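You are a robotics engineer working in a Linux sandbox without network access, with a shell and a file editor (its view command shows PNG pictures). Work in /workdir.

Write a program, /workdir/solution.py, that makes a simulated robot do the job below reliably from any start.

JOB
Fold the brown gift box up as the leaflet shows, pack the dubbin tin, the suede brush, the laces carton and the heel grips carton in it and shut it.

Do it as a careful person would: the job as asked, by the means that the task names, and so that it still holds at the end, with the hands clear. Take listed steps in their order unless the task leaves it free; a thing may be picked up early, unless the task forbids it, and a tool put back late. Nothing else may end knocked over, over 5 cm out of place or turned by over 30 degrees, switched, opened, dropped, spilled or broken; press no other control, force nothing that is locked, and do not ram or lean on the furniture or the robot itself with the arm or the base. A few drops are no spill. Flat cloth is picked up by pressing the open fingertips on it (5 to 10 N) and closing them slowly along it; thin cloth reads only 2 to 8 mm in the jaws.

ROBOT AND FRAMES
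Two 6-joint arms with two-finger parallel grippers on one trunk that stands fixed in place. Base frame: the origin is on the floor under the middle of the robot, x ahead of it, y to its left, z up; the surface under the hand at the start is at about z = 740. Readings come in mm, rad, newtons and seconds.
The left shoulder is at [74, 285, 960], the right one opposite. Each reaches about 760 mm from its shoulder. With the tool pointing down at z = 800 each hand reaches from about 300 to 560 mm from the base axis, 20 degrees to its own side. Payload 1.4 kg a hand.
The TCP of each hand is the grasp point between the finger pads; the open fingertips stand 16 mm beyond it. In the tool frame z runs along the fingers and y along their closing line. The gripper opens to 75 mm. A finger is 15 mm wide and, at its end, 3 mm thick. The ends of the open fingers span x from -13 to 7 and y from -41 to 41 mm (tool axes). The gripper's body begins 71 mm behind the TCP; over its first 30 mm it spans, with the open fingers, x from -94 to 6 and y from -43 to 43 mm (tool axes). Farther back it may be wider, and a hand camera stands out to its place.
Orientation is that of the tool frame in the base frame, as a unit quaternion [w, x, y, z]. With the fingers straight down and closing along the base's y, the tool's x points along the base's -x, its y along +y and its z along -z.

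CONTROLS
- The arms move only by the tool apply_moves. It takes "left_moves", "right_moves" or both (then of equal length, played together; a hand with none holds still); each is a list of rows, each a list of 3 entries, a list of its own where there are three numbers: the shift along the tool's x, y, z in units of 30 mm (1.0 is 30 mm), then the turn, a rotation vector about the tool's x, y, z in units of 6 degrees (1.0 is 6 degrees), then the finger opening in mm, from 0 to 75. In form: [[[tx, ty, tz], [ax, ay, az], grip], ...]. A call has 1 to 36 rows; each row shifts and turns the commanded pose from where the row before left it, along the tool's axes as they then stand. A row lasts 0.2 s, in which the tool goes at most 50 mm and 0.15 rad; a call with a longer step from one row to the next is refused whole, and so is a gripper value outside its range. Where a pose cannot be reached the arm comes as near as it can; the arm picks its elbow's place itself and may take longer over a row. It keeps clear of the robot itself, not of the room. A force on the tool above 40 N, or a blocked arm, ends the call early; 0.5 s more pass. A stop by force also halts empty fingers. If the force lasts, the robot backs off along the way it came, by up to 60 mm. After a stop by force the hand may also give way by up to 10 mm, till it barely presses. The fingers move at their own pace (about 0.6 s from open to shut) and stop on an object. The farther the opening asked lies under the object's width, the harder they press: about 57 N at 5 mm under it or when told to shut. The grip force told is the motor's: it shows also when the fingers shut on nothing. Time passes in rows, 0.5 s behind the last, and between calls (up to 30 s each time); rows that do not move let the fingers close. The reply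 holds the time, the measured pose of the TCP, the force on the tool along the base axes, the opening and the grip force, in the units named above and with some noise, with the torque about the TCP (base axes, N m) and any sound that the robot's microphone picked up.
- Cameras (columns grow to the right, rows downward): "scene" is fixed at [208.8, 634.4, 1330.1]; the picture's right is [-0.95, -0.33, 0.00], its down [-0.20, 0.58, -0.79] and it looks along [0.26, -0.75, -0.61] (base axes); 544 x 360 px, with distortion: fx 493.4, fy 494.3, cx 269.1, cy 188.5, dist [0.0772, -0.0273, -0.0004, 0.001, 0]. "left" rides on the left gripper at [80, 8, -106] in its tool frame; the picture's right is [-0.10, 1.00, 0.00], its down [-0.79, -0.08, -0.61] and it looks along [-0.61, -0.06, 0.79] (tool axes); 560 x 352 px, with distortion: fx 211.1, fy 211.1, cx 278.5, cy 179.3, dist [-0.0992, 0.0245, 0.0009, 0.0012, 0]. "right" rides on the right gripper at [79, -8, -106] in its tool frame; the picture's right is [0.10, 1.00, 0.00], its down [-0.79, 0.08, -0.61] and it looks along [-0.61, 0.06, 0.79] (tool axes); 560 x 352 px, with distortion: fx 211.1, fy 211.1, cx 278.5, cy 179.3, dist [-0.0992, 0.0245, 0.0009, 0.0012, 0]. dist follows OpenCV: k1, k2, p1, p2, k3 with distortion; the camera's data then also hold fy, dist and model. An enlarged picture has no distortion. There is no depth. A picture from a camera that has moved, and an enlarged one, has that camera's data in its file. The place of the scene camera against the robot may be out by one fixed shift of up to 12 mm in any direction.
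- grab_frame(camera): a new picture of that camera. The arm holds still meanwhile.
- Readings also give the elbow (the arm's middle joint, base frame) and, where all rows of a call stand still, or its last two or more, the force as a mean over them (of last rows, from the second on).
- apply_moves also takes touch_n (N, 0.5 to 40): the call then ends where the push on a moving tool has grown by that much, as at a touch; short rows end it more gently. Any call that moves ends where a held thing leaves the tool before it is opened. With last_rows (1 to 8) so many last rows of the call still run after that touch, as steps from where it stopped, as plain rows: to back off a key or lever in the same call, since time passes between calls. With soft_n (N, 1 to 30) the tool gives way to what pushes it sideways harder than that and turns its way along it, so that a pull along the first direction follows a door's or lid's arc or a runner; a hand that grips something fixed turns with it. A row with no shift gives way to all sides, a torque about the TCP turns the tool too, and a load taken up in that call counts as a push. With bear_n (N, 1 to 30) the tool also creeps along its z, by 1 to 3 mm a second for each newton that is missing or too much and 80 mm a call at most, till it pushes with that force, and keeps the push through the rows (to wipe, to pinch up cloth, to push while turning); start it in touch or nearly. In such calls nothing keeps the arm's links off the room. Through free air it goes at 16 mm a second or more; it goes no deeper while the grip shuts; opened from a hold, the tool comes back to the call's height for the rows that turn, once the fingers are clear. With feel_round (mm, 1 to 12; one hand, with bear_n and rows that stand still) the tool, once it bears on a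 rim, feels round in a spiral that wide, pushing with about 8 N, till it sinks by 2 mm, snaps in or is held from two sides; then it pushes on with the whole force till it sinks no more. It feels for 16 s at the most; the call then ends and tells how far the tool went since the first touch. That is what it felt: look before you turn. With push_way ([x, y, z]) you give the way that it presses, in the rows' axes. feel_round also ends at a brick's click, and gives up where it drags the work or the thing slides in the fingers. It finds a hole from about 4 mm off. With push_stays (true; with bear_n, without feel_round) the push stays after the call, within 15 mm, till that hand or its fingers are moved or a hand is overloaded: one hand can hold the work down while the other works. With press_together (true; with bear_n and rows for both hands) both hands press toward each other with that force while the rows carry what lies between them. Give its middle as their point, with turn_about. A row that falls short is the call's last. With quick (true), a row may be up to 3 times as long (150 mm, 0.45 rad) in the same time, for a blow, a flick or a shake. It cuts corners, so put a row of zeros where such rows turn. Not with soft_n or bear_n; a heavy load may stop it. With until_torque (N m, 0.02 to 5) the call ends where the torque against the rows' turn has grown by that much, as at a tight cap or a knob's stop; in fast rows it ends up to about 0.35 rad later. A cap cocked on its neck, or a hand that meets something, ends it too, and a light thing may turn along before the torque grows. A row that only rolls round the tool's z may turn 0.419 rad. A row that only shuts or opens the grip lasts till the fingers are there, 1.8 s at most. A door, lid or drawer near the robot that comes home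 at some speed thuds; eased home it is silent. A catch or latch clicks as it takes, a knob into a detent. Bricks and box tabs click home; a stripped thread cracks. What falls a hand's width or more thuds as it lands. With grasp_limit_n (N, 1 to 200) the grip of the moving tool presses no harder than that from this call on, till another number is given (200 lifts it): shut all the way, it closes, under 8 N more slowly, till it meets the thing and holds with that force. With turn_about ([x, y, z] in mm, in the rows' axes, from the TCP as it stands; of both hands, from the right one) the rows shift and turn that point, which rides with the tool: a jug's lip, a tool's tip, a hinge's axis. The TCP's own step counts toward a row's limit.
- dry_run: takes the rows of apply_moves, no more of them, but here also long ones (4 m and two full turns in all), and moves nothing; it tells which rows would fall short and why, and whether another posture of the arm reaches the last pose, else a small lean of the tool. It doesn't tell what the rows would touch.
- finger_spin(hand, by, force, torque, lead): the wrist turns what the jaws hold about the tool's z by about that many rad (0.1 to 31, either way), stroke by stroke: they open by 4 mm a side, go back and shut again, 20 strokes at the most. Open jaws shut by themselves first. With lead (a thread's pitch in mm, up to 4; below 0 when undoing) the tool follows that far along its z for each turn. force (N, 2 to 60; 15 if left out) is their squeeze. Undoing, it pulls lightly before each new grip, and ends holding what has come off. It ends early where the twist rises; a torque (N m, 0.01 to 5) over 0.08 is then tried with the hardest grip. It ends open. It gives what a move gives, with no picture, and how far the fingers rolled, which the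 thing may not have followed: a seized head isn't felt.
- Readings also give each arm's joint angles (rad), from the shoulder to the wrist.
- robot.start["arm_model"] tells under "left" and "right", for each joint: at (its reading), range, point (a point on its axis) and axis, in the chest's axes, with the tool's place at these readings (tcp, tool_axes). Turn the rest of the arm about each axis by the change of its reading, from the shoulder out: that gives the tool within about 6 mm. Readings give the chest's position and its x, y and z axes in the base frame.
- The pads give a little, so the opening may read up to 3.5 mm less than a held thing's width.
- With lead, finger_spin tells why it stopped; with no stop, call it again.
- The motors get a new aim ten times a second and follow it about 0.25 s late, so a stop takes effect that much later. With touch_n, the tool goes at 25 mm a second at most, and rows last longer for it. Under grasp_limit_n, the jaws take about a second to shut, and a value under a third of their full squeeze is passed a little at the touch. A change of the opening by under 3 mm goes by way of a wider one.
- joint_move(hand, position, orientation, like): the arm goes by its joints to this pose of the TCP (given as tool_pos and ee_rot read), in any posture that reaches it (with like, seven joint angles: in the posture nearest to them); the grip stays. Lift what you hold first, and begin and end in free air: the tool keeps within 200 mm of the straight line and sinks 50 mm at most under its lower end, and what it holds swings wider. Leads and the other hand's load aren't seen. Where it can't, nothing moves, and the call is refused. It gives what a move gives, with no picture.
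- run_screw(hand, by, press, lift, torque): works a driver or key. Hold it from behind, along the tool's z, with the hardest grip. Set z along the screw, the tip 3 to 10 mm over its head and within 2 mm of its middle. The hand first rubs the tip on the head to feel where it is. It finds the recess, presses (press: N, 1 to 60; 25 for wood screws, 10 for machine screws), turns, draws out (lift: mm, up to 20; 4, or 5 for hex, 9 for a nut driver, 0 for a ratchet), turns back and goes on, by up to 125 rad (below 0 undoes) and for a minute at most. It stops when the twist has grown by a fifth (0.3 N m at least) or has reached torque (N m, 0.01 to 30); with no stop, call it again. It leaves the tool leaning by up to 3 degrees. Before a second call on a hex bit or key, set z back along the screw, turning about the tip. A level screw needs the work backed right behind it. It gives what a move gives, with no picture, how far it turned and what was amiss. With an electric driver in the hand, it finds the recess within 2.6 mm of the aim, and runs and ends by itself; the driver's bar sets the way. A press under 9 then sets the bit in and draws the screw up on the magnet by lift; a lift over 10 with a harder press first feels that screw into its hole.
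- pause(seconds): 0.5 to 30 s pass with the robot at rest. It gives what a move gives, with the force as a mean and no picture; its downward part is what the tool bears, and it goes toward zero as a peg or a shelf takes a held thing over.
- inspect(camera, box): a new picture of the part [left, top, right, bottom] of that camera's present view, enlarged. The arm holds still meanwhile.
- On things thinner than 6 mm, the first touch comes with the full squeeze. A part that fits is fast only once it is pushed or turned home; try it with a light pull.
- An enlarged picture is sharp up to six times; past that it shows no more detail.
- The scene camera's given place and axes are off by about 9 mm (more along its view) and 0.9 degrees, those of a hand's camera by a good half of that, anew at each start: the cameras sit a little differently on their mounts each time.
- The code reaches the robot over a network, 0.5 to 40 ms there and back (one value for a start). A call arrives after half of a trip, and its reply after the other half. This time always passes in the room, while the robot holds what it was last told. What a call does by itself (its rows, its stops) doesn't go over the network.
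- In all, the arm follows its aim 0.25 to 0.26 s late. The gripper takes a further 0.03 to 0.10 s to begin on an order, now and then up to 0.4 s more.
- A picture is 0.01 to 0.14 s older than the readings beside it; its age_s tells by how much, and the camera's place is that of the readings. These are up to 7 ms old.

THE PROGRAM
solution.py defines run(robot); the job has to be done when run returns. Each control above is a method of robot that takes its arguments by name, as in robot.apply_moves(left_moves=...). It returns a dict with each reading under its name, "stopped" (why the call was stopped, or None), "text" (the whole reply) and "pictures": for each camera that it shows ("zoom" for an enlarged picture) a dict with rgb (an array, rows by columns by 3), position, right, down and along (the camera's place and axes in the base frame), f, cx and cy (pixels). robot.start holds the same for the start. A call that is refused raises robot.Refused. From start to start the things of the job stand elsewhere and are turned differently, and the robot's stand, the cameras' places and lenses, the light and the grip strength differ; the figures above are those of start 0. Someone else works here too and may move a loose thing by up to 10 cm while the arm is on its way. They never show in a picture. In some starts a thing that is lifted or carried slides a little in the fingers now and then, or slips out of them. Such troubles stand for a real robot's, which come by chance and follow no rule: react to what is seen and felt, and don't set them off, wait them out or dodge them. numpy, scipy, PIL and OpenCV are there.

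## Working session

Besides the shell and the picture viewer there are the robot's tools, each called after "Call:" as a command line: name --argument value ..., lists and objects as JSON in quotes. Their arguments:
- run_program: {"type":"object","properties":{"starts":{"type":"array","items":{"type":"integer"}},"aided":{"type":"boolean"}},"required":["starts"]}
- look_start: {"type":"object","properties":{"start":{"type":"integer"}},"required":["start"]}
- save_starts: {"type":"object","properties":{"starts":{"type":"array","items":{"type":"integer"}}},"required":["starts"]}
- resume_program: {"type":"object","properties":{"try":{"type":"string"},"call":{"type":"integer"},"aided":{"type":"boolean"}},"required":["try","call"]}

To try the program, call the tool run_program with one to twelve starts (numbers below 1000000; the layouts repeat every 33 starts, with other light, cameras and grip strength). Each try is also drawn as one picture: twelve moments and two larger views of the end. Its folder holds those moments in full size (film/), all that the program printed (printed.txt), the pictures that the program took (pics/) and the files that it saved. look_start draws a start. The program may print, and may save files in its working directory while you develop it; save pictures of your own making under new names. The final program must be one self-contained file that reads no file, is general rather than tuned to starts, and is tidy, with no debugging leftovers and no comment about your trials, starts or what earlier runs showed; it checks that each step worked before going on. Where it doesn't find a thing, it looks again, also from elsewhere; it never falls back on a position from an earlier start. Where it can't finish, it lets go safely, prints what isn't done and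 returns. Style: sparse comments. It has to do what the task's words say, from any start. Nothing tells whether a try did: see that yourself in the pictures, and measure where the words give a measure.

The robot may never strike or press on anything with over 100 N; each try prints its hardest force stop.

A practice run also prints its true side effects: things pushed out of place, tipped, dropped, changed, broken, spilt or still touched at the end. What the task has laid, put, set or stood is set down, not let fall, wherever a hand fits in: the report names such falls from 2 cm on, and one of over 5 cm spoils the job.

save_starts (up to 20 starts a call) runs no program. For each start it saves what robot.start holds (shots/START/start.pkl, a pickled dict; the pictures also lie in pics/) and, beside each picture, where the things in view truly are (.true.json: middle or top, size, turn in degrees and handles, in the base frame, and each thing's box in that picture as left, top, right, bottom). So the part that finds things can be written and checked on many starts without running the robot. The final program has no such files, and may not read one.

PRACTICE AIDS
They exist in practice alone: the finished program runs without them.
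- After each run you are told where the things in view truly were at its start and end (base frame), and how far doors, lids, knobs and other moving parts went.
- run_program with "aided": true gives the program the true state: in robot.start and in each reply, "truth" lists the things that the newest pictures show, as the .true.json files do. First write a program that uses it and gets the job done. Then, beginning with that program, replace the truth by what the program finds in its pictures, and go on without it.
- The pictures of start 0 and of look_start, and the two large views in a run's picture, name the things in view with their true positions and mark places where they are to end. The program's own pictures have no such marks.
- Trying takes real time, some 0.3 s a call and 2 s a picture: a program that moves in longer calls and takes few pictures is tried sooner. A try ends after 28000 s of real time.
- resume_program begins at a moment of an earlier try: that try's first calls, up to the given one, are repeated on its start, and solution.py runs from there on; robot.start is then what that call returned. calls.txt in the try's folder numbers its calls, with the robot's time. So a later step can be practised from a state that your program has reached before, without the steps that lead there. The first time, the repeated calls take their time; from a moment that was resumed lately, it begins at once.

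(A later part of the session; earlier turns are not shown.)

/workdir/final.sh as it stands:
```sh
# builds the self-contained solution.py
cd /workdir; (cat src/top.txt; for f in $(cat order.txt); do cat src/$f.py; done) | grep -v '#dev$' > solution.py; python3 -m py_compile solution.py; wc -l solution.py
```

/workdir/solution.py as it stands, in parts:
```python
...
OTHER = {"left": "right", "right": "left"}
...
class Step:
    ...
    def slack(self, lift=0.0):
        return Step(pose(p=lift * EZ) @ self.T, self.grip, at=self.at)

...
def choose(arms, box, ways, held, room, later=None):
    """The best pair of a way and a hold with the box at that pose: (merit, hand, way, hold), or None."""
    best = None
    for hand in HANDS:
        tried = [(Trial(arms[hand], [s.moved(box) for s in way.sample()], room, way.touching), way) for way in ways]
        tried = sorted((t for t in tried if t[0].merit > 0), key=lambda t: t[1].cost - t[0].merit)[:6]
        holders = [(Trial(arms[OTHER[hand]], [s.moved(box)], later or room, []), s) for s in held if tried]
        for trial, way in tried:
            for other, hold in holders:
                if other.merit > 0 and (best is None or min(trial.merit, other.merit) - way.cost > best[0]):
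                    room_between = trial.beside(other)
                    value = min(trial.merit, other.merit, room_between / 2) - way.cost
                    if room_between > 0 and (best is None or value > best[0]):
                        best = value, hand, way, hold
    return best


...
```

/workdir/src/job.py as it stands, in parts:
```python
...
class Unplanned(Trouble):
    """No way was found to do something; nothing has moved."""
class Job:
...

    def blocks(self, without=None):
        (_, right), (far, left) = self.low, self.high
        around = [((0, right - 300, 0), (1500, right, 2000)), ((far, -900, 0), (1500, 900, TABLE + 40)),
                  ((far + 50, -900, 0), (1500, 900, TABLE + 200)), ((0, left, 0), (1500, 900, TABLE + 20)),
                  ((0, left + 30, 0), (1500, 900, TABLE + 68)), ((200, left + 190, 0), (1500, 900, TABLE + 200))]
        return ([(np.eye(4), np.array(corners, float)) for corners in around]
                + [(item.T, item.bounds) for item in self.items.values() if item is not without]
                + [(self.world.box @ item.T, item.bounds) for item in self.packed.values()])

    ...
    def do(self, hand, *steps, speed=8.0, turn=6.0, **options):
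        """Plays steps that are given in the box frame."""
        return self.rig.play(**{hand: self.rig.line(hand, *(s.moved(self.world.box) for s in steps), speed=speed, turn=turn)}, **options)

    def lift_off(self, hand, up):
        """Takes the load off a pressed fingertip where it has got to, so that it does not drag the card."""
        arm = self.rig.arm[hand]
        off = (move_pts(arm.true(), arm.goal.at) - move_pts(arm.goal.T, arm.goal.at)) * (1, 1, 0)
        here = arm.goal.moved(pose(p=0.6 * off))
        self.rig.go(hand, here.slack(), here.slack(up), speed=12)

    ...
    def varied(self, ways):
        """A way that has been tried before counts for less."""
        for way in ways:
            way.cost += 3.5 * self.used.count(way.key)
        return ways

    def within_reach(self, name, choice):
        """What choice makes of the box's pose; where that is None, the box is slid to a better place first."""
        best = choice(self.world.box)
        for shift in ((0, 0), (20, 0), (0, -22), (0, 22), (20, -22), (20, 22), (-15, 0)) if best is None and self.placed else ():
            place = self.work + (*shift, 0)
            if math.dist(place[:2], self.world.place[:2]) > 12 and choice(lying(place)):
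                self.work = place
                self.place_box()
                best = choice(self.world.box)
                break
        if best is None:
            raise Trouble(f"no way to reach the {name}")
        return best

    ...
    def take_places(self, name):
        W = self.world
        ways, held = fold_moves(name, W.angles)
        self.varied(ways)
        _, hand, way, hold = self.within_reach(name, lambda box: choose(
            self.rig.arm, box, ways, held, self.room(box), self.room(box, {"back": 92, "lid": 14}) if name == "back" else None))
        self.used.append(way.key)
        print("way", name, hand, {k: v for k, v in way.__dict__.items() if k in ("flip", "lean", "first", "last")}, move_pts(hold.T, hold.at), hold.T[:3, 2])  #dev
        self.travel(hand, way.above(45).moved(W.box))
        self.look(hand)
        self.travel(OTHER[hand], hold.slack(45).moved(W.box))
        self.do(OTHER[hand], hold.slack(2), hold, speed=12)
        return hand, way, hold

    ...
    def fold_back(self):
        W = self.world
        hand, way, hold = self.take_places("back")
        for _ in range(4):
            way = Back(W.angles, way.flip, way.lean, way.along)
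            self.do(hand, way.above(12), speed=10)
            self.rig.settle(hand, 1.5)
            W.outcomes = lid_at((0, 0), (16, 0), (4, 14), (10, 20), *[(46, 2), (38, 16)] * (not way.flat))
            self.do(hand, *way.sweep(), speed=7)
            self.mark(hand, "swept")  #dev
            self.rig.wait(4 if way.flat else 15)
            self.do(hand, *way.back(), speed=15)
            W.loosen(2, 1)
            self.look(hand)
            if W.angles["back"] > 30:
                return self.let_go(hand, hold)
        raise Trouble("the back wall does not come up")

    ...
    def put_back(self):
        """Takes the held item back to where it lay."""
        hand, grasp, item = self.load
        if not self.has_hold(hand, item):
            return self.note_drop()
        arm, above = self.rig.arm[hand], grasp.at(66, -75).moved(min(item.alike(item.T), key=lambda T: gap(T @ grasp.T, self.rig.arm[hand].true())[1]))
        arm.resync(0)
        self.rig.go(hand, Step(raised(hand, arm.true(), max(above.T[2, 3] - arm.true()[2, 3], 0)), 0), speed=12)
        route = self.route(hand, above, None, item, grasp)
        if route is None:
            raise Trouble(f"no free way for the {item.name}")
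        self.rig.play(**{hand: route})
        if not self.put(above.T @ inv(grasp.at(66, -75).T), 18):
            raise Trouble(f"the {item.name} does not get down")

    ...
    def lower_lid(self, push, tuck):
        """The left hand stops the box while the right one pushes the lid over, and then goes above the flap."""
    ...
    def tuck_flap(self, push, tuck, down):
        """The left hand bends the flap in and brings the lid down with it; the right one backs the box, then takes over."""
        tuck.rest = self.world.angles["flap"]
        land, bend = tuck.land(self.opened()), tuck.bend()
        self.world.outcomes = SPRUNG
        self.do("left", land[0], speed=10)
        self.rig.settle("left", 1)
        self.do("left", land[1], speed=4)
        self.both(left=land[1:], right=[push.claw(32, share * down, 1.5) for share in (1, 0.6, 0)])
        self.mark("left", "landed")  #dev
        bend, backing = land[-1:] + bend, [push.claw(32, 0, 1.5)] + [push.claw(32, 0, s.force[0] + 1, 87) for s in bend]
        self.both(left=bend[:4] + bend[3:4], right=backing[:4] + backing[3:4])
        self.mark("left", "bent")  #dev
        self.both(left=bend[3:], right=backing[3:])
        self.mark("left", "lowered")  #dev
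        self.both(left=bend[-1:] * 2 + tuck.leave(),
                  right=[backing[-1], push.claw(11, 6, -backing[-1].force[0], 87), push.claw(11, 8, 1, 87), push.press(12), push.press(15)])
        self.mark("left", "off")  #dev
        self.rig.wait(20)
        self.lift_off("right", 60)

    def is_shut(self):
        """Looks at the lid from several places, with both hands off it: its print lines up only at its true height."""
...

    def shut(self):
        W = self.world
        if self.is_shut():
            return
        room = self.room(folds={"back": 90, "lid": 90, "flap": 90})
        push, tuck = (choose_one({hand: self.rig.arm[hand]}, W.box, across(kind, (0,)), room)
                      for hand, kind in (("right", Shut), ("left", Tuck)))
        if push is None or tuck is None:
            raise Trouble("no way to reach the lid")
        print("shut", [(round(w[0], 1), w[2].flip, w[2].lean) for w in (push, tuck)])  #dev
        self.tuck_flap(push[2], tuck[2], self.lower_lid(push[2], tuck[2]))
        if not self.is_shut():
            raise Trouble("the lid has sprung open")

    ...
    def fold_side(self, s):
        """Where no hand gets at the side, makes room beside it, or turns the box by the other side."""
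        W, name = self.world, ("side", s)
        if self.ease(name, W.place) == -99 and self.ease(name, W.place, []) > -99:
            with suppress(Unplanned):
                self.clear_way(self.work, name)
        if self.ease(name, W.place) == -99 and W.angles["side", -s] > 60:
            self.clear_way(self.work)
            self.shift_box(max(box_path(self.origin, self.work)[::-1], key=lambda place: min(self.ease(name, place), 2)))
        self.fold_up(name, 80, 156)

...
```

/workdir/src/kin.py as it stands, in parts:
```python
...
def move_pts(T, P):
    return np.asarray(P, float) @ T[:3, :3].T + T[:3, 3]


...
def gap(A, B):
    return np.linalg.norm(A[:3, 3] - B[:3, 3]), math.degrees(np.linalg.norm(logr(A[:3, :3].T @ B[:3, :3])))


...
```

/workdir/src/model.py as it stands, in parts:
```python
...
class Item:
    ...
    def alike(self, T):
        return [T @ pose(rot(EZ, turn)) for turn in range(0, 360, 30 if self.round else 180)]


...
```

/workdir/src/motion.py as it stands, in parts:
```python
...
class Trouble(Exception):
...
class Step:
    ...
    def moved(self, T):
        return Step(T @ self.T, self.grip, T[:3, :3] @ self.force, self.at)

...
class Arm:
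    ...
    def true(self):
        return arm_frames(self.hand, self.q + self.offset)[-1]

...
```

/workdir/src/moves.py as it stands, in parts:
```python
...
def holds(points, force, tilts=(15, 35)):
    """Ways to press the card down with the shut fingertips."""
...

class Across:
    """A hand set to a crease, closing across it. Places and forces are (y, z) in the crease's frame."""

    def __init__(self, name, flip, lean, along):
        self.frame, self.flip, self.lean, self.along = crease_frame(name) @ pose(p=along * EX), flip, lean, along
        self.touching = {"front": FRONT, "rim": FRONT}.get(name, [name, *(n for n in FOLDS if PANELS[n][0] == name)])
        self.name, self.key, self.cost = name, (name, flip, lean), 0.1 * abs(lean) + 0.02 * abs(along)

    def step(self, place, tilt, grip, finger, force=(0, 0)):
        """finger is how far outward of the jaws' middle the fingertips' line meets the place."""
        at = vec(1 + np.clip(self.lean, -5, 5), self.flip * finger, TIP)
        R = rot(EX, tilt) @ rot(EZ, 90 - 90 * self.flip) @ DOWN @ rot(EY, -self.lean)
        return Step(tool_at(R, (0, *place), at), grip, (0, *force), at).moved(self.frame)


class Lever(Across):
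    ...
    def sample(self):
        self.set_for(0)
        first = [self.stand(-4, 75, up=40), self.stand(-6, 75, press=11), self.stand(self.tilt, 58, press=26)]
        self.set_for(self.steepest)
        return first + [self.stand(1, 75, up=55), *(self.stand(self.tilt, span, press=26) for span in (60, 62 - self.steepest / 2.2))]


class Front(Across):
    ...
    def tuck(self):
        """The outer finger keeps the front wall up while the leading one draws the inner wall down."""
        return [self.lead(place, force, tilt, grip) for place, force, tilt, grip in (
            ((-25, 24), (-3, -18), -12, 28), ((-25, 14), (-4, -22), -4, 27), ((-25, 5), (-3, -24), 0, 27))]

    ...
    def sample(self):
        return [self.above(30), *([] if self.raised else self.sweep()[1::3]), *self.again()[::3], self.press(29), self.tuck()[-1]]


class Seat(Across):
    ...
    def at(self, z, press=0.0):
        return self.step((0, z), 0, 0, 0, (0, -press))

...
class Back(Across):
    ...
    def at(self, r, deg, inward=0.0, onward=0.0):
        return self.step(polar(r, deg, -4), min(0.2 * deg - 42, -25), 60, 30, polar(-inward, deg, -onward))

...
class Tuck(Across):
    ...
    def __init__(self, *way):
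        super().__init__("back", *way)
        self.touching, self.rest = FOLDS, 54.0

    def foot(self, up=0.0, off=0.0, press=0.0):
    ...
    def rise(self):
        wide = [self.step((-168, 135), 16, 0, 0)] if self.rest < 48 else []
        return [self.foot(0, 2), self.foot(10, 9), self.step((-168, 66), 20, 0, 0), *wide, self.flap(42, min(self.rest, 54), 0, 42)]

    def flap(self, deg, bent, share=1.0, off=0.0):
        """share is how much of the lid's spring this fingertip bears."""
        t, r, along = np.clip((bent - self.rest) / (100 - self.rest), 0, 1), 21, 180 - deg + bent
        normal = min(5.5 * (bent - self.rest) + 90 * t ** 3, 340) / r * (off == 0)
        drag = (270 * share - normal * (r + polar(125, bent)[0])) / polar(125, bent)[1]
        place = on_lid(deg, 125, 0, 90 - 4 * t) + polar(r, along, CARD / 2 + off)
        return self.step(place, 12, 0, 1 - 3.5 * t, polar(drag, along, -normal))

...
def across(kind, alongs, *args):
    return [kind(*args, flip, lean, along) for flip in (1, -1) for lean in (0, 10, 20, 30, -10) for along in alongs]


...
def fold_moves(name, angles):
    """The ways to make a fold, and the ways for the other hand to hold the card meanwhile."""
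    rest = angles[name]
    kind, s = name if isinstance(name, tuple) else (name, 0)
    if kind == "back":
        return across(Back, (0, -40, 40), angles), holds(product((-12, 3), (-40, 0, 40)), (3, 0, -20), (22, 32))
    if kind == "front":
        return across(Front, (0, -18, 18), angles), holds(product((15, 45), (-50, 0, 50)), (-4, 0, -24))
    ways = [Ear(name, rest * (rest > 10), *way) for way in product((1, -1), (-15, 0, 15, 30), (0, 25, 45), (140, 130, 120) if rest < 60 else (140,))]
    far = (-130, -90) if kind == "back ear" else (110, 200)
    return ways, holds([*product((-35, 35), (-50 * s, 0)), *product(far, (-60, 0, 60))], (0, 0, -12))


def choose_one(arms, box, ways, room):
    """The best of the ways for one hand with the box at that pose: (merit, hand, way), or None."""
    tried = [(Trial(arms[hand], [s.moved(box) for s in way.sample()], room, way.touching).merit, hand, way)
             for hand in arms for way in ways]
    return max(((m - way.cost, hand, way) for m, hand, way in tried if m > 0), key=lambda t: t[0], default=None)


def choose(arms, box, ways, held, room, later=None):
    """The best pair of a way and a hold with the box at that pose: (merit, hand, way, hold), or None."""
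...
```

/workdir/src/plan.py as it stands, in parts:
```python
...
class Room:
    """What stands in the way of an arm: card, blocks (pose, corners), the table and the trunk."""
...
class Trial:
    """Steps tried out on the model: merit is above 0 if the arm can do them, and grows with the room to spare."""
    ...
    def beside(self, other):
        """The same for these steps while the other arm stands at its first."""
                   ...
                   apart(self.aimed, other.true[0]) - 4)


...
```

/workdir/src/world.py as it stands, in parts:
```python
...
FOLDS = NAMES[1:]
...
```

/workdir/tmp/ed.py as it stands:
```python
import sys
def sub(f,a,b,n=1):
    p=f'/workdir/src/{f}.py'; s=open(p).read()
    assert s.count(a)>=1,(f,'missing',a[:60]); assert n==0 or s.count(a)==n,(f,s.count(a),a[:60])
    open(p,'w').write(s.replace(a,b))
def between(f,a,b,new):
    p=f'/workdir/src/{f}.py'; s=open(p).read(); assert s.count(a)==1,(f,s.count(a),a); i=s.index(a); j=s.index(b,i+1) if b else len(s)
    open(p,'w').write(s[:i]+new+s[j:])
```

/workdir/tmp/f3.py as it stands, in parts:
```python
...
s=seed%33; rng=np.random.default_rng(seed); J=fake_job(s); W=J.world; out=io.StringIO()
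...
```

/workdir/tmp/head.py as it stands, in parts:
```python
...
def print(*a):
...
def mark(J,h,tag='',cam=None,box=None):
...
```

```bash
cd /workdir; cat > tmp/p93.py <<'E'
from ed import *
sub("moves","""        self.touching, self.rest = FOLDS, 54.0
""","""        self.touching, self.rest, self.radius = FOLDS, 54.0, 21.0
""")
sub("moves","0, 1), 21, 180 - deg + bent","0, 1), self.radius, 180 - deg + bent")
sub("job","""        self.mark("left", "bent")  #dev
""","""        self.mark("left", "bent")  #dev
        left = self.rig.arm["left"]
        if math.dist(move_pts(left.true(), left.goal.at)[:2], move_pts(left.goal.T, left.goal.at)[:2]) > 27:
            self.lift_off("left", 30)
            self.do("left", tuck.rise()[-1], tuck.step((-175, 150), 12, 0, 0), speed=12)
            self.lift_off("right", 60)
            raise Trouble("the fingertip has slid off the flap")
""")
between("job","""        room = self.room(folds={"back": 90, "lid": 90, "flap": 90})
""","""        if not self.is_shut():
            raise Trouble("the lid has sprung""","""        push, tuck = self.within_reach("lid", self.lid_ways)
        tuck.radius += 2.5 * (tuck.key in self.used)
        self.used.append(tuck.key)
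        self.tuck_flap(push, tuck, self.lower_lid(push, tuck))
""")
sub("job","""    def shut(self):
        W = self.world
""","""    def lid_ways(self, box):
        room = Room(box, {**self.world.angles, "back": 90, "lid": 90, "flap": 90}, self.surroundings())
        ways = [choose_one({hand: self.rig.arm[hand]}, box, across(kind, (0,)), room) for hand, kind in (("right", Shut), ("left", Tuck))]
        return [way[2] for way in ways] if all(ways) else None

    def shut(self):
""")
sub("job","""    def blocks(self, without=None):
""","""    def surroundings(self):
""")
sub("job","""        return ([(np.eye(4), np.array(corners, float)) for corners in around]
                + [(item.T""","""        return [(np.eye(4), np.array(corners, float)) for corners in around]

    def blocks(self, without=None):
        return (self.surroundings() + [(item.T""")
sub("job","""            raise Trouble(f"no way to reach the {name}")""","""            raise Unplanned(f"no way to reach the {name}")""")
sub("job","""(20, -22), (20, 22), (-15, 0)) if""","""(20, -22), (20, 22), (-15, 0), (-15, 22), (0, 44), (-15, -22), (0, -44)) if""")
sub("job","""        for shift in ((0, 0), (20, 0), (0, -22), (0, 22), (20, -22), (20, 22), (-15, 0), (-15, 22), (0, 44), (-15, -22), (0, -44)) if best is None and self.placed else ():
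""","""        shifts = (0, 0), (20, 0), (0, -22), (0, 22), (20, -22), (20, 22), (-15, 0), (-15, 22), (-15, -22), (0, 44), (0, -44)
        for shift in shifts if best is None and self.placed else ():
""")
sub("job","""        hand, way, hold = self.take_places("back")
""","""        with suppress(Unplanned):
            self.within_reach("lid", self.lid_ways)
        hand, way, hold = self.take_places("back")
""")
sub("job","""        arm, above = self.rig.arm[hand], grasp.at(66, -75).moved(min(item.alike(item.T), key=lambda T: gap(T @ grasp.T, self.rig.arm[hand].true())[1]))
""","""        arm = self.rig.arm[hand]
        above = grasp.at(66, -75).moved(min(item.alike(item.T), key=lambda T: gap(T @ grasp.T, arm.true())[1]))
""")
E
./py tmp/p93.py; sed -n '/def lid_ways/,/the whole job/p' src/job.py
cat >> tmp/f3.py <<'E'
if 'back' in stop:
    box=W.box; arms=J.rig.arm; room=J.room(box); later=J.room(box,{"back": 92, "lid": 14})
    tried=[(Trial(arms['right'],[s.moved(box) for s in w.sample()],room,w.touching),w) for w in ways]; tried=[t for t in tried if t[0].merit>0]
    print([(round(t.merit,1),w.flip,w.lean,w.along) for t,w in tried])
    for name,hs in(('now',held),('steep',holds(product((-12, 3), (-40, 0, 40)), (3, 0, -20), (42,))),('far',holds(product((-28,), (-40, 0, 40)), (3, 0, -20), (12,22,32)))):
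        H=[Trial(arms['left'],[s.moved(box)],later,[]) for s in hs]; H=[h for h in H if h.merit>0]
        print(name,len(H),[round(max([t.beside(h) for h in H],default=-99)) for t,w in tried])
E
sed -i 's/^for d in \[.*\]:/for d in [(0,0,0)]:/' tmp/f3.py
(timeout 55 ./py tmp/f2.py 5 21 22 > tmp/f2b.out 2>&1 &); S=15 N="back wall" timeout 50 ./py tmp/f3.py; sleep 8; cat tmp/f2b.out
```

```text
    def lid_ways(self, box):
        room = Room(box, {**self.world.angles, "back": 90, "lid": 90, "flap": 90}, self.surroundings())
        ways = [choose_one({hand: self.rig.arm[hand]}, box, across(kind, (0,)), room) for hand, kind in (("right", Shut), ("left", Tuck))]
        return [way[2] for way in ways] if all(ways) else None

    def shut(self):
        if self.is_shut():
            return
        push, tuck = self.within_reach("lid", self.lid_ways)
        tuck.radius += 2.5 * (tuck.key in self.used)
        self.used.append(tuck.key)
        self.tuck_flap(push, tuck, self.lower_lid(push, tuck))
        if not self.is_shut():
            raise Trouble("the lid has sprung open")

    # ------------------------------------------------------------ the whole job
off [-1.7 -1.4  0.8 -1.6  1.3  2. ] [-1.7  1.5 -1.2  6.3  1.8 -1.3] place [ 449.     1.4 -100.4] work [433.4  10.  -98. ] low [ 269.4 -426.9] [693.4 329.1] {'laces carton': array([ 374., -317.]), 'heel grips carton': array([ 468., -340.]), 'suede brush': array([316., 266.]), 'dubbin tin': array([414., 243.])}
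(0, 0, 0) [None] (9.2, 'right')
[(np.float64(5.8), -1, 0, 0), (10.0, -1, 0, 40), (np.float64(6.3), -1, 10, 0), (10.0, -1, 10, 40), (10.0, -1, 20, 0), (np.float64(6.0), -1, 20, -40), (10.0, -1, 20, 40), (10.0, -1, 30, 0), (10.0, -1, 30, -40), (10.0, -1, 30, 40), (np.float64(7.8), -1, -10, 0), (10.0, -1, -10, 40)]
now 10 [-29, -21, -25, -19, -22, -7, -22, -23, -10, -22, -29, -24]
steep 8 [3, -33, 0, -31, -9, 21, -25, -13, 15, -20, 5, -33]
far 9 [-25, -28, -27, -27, -29, -2, -29, -27, -13, -28, -23, -31]
21(21) CRASH Traceback (most recent call last):
  File "/workdir/tmp/f2.py", line 19, in one
    if not J.attempt(n,f): res='FAILED '+n; break
           ~~~~~~~~~^^^^^
  File "job", line 922, in attempt
  File "job", line 855, in shut
  File "job", line 831, in is_shut
  File "search", line 99, in shows_green
AttributeError: 'NoneType' object has no attribute 'pixels'
 t=21 [('fold the back wall up: the left hand cannot reach.', 3)]
5(5) FAILED shut the lid t=26 [('shut the lid: the box does not get to its place.', 12)]
```

```bash
cd /workdir; cat > tmp/p94.py <<'E'
from ed import *
sub("job","""        ways = [choose_one({hand: self.rig.arm[hand]}, box, across(kind, (0,)), room) for hand, kind in (("right", Shut), ("left", Tuck))]
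""","""        ways = [choose_one(arm, box, across(kind, (0,)), room) or choose_one(arm, box, across(kind, (-25, -12, 12, 25)), room)
                for arm, kind in (({"right": self.rig.arm["right"]}, Shut), ({"left": self.rig.arm["left"]}, Tuck))]
""")
sub("job","""        ways, held = fold_moves(name, W.angles)
        self.varied(ways)
        _, hand, way, hold = self.within_reach(name, lambda box: choose(
            self.rig.arm, box, ways, held, self.room(box), self.room(box, {"back": 92, "lid": 14}) if name == "back" else None))
""","""        ways, held = fold_moves(name, W.angles)
        self.varied(ways)

        def choice(box):
            if name != "back":
                return choose(self.rig.arm, box, ways, held, self.room(box))
            rooms = self.room(box), self.room(box, {"back": 92, "lid": 14})
            return choose(self.rig.arm, box, ways, held, *rooms) or choose(self.rig.arm, box, ways, tray_holds(40), *rooms)

        _, hand, way, hold = self.within_reach(name, choice)
""")
sub("moves","holds(product((-12, 3), (-40, 0, 40)), (3, 0, -20), (22, 32))","tray_holds(22, 32)")
sub("moves","""class Across:
""","""def tray_holds(*tilts):
    return holds(product((-12, 3), (-40, 0, 40)), (3, 0, -20), tilts)


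class Across:
""")
E
./py tmp/p94.py; echo "lib.shows_green=lambda *a:False" >> fake.py; timeout 75 ./py tmp/f2.py 5 15 21 29; sh final.sh; ./py tmp/lint.py; grep -B3 -A1 "TROUBLE" tmp/fake/21.txt | head -20
```

```text
5(5) ok t=14 []
15(15) ok t=15 []
29(29) ok t=12 [("fold the left back ear in: the ('back ear', 1) has sprung back.", 1)]
21(21) ok t=13 [('fold the back wall up: the left hand cannot reach.', 3)]
2540 solution.py
undefined set()
unused defs ['run']
unused attrs set()
unused consts set()
self attrs never set set()
long lines 0 150
way ('wing', -1) 9.9 right 1 0 [168.  -97.    1.5]
way flap 10.0 right -1 0 [235.5   0.    1.5]
way back right {'flip': -1, 'lean': 0, 'last': np.float64(102.0)} [ 3. 40.  3.] [ 0.5  0.  -0.8]
TROUBLE 0 Trouble('the left hand cannot reach') ['fold_back626', 'take_places404', 'travel87']
Could not fold the back wall up: the left hand cannot reach.
way back right {'flip': -1, 'lean': 10, 'last': np.float64(102.0)} [ 3. 40.  3.] [ 0.5  0.  -0.8]
TROUBLE 0 Trouble('the left hand cannot reach') ['fold_back626', 'take_places404', 'travel87']
Could not fold the back wall up: the left hand cannot reach.
way back right {'flip': -1, 'lean': -10, 'last': np.float64(102.0)} [ 3. 40.  3.] [ 0.5  0.  -0.8]
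TROUBLE 0 Trouble('the left hand cannot reach') ['fold_back626', 'take_places404', 'travel87']
Could not fold the back wall up: the left hand cannot reach.
```

```bash
cd /workdir; cat > tmp/p95.py <<'E'
from ed import *
sub("moves","""        holders = [(Trial(arms[OTHER[hand]], [s.moved(box)], later or room, []), s) for s in held if tried]
""","""        holders = [(Trial(arms[OTHER[hand]], [s.moved(box)], later or room, []), s) for s in held
                   if tried and arms[OTHER[hand]].room(s.slack(45).moved(box).T) > 0]
""")
E
./py tmp/p95.py; timeout 40 ./py tmp/f2.py 21 15 0 1; sh final.sh; ./py tmp/lint.py; cp solution.py final_v12.py; rm -rf src_v12; cp -r src src_v12; grep -c "#dev\|truth" solution.py
```

```text
21(21) ok t=13 []
15(15) ok t=15 []
0(0) ok t=14 []
1(1) ok t=13 []
2541 solution.py
undefined set()
unused defs ['run']
unused attrs set()
unused consts set()
self attrs never set set()
long lines 0 150
0
```

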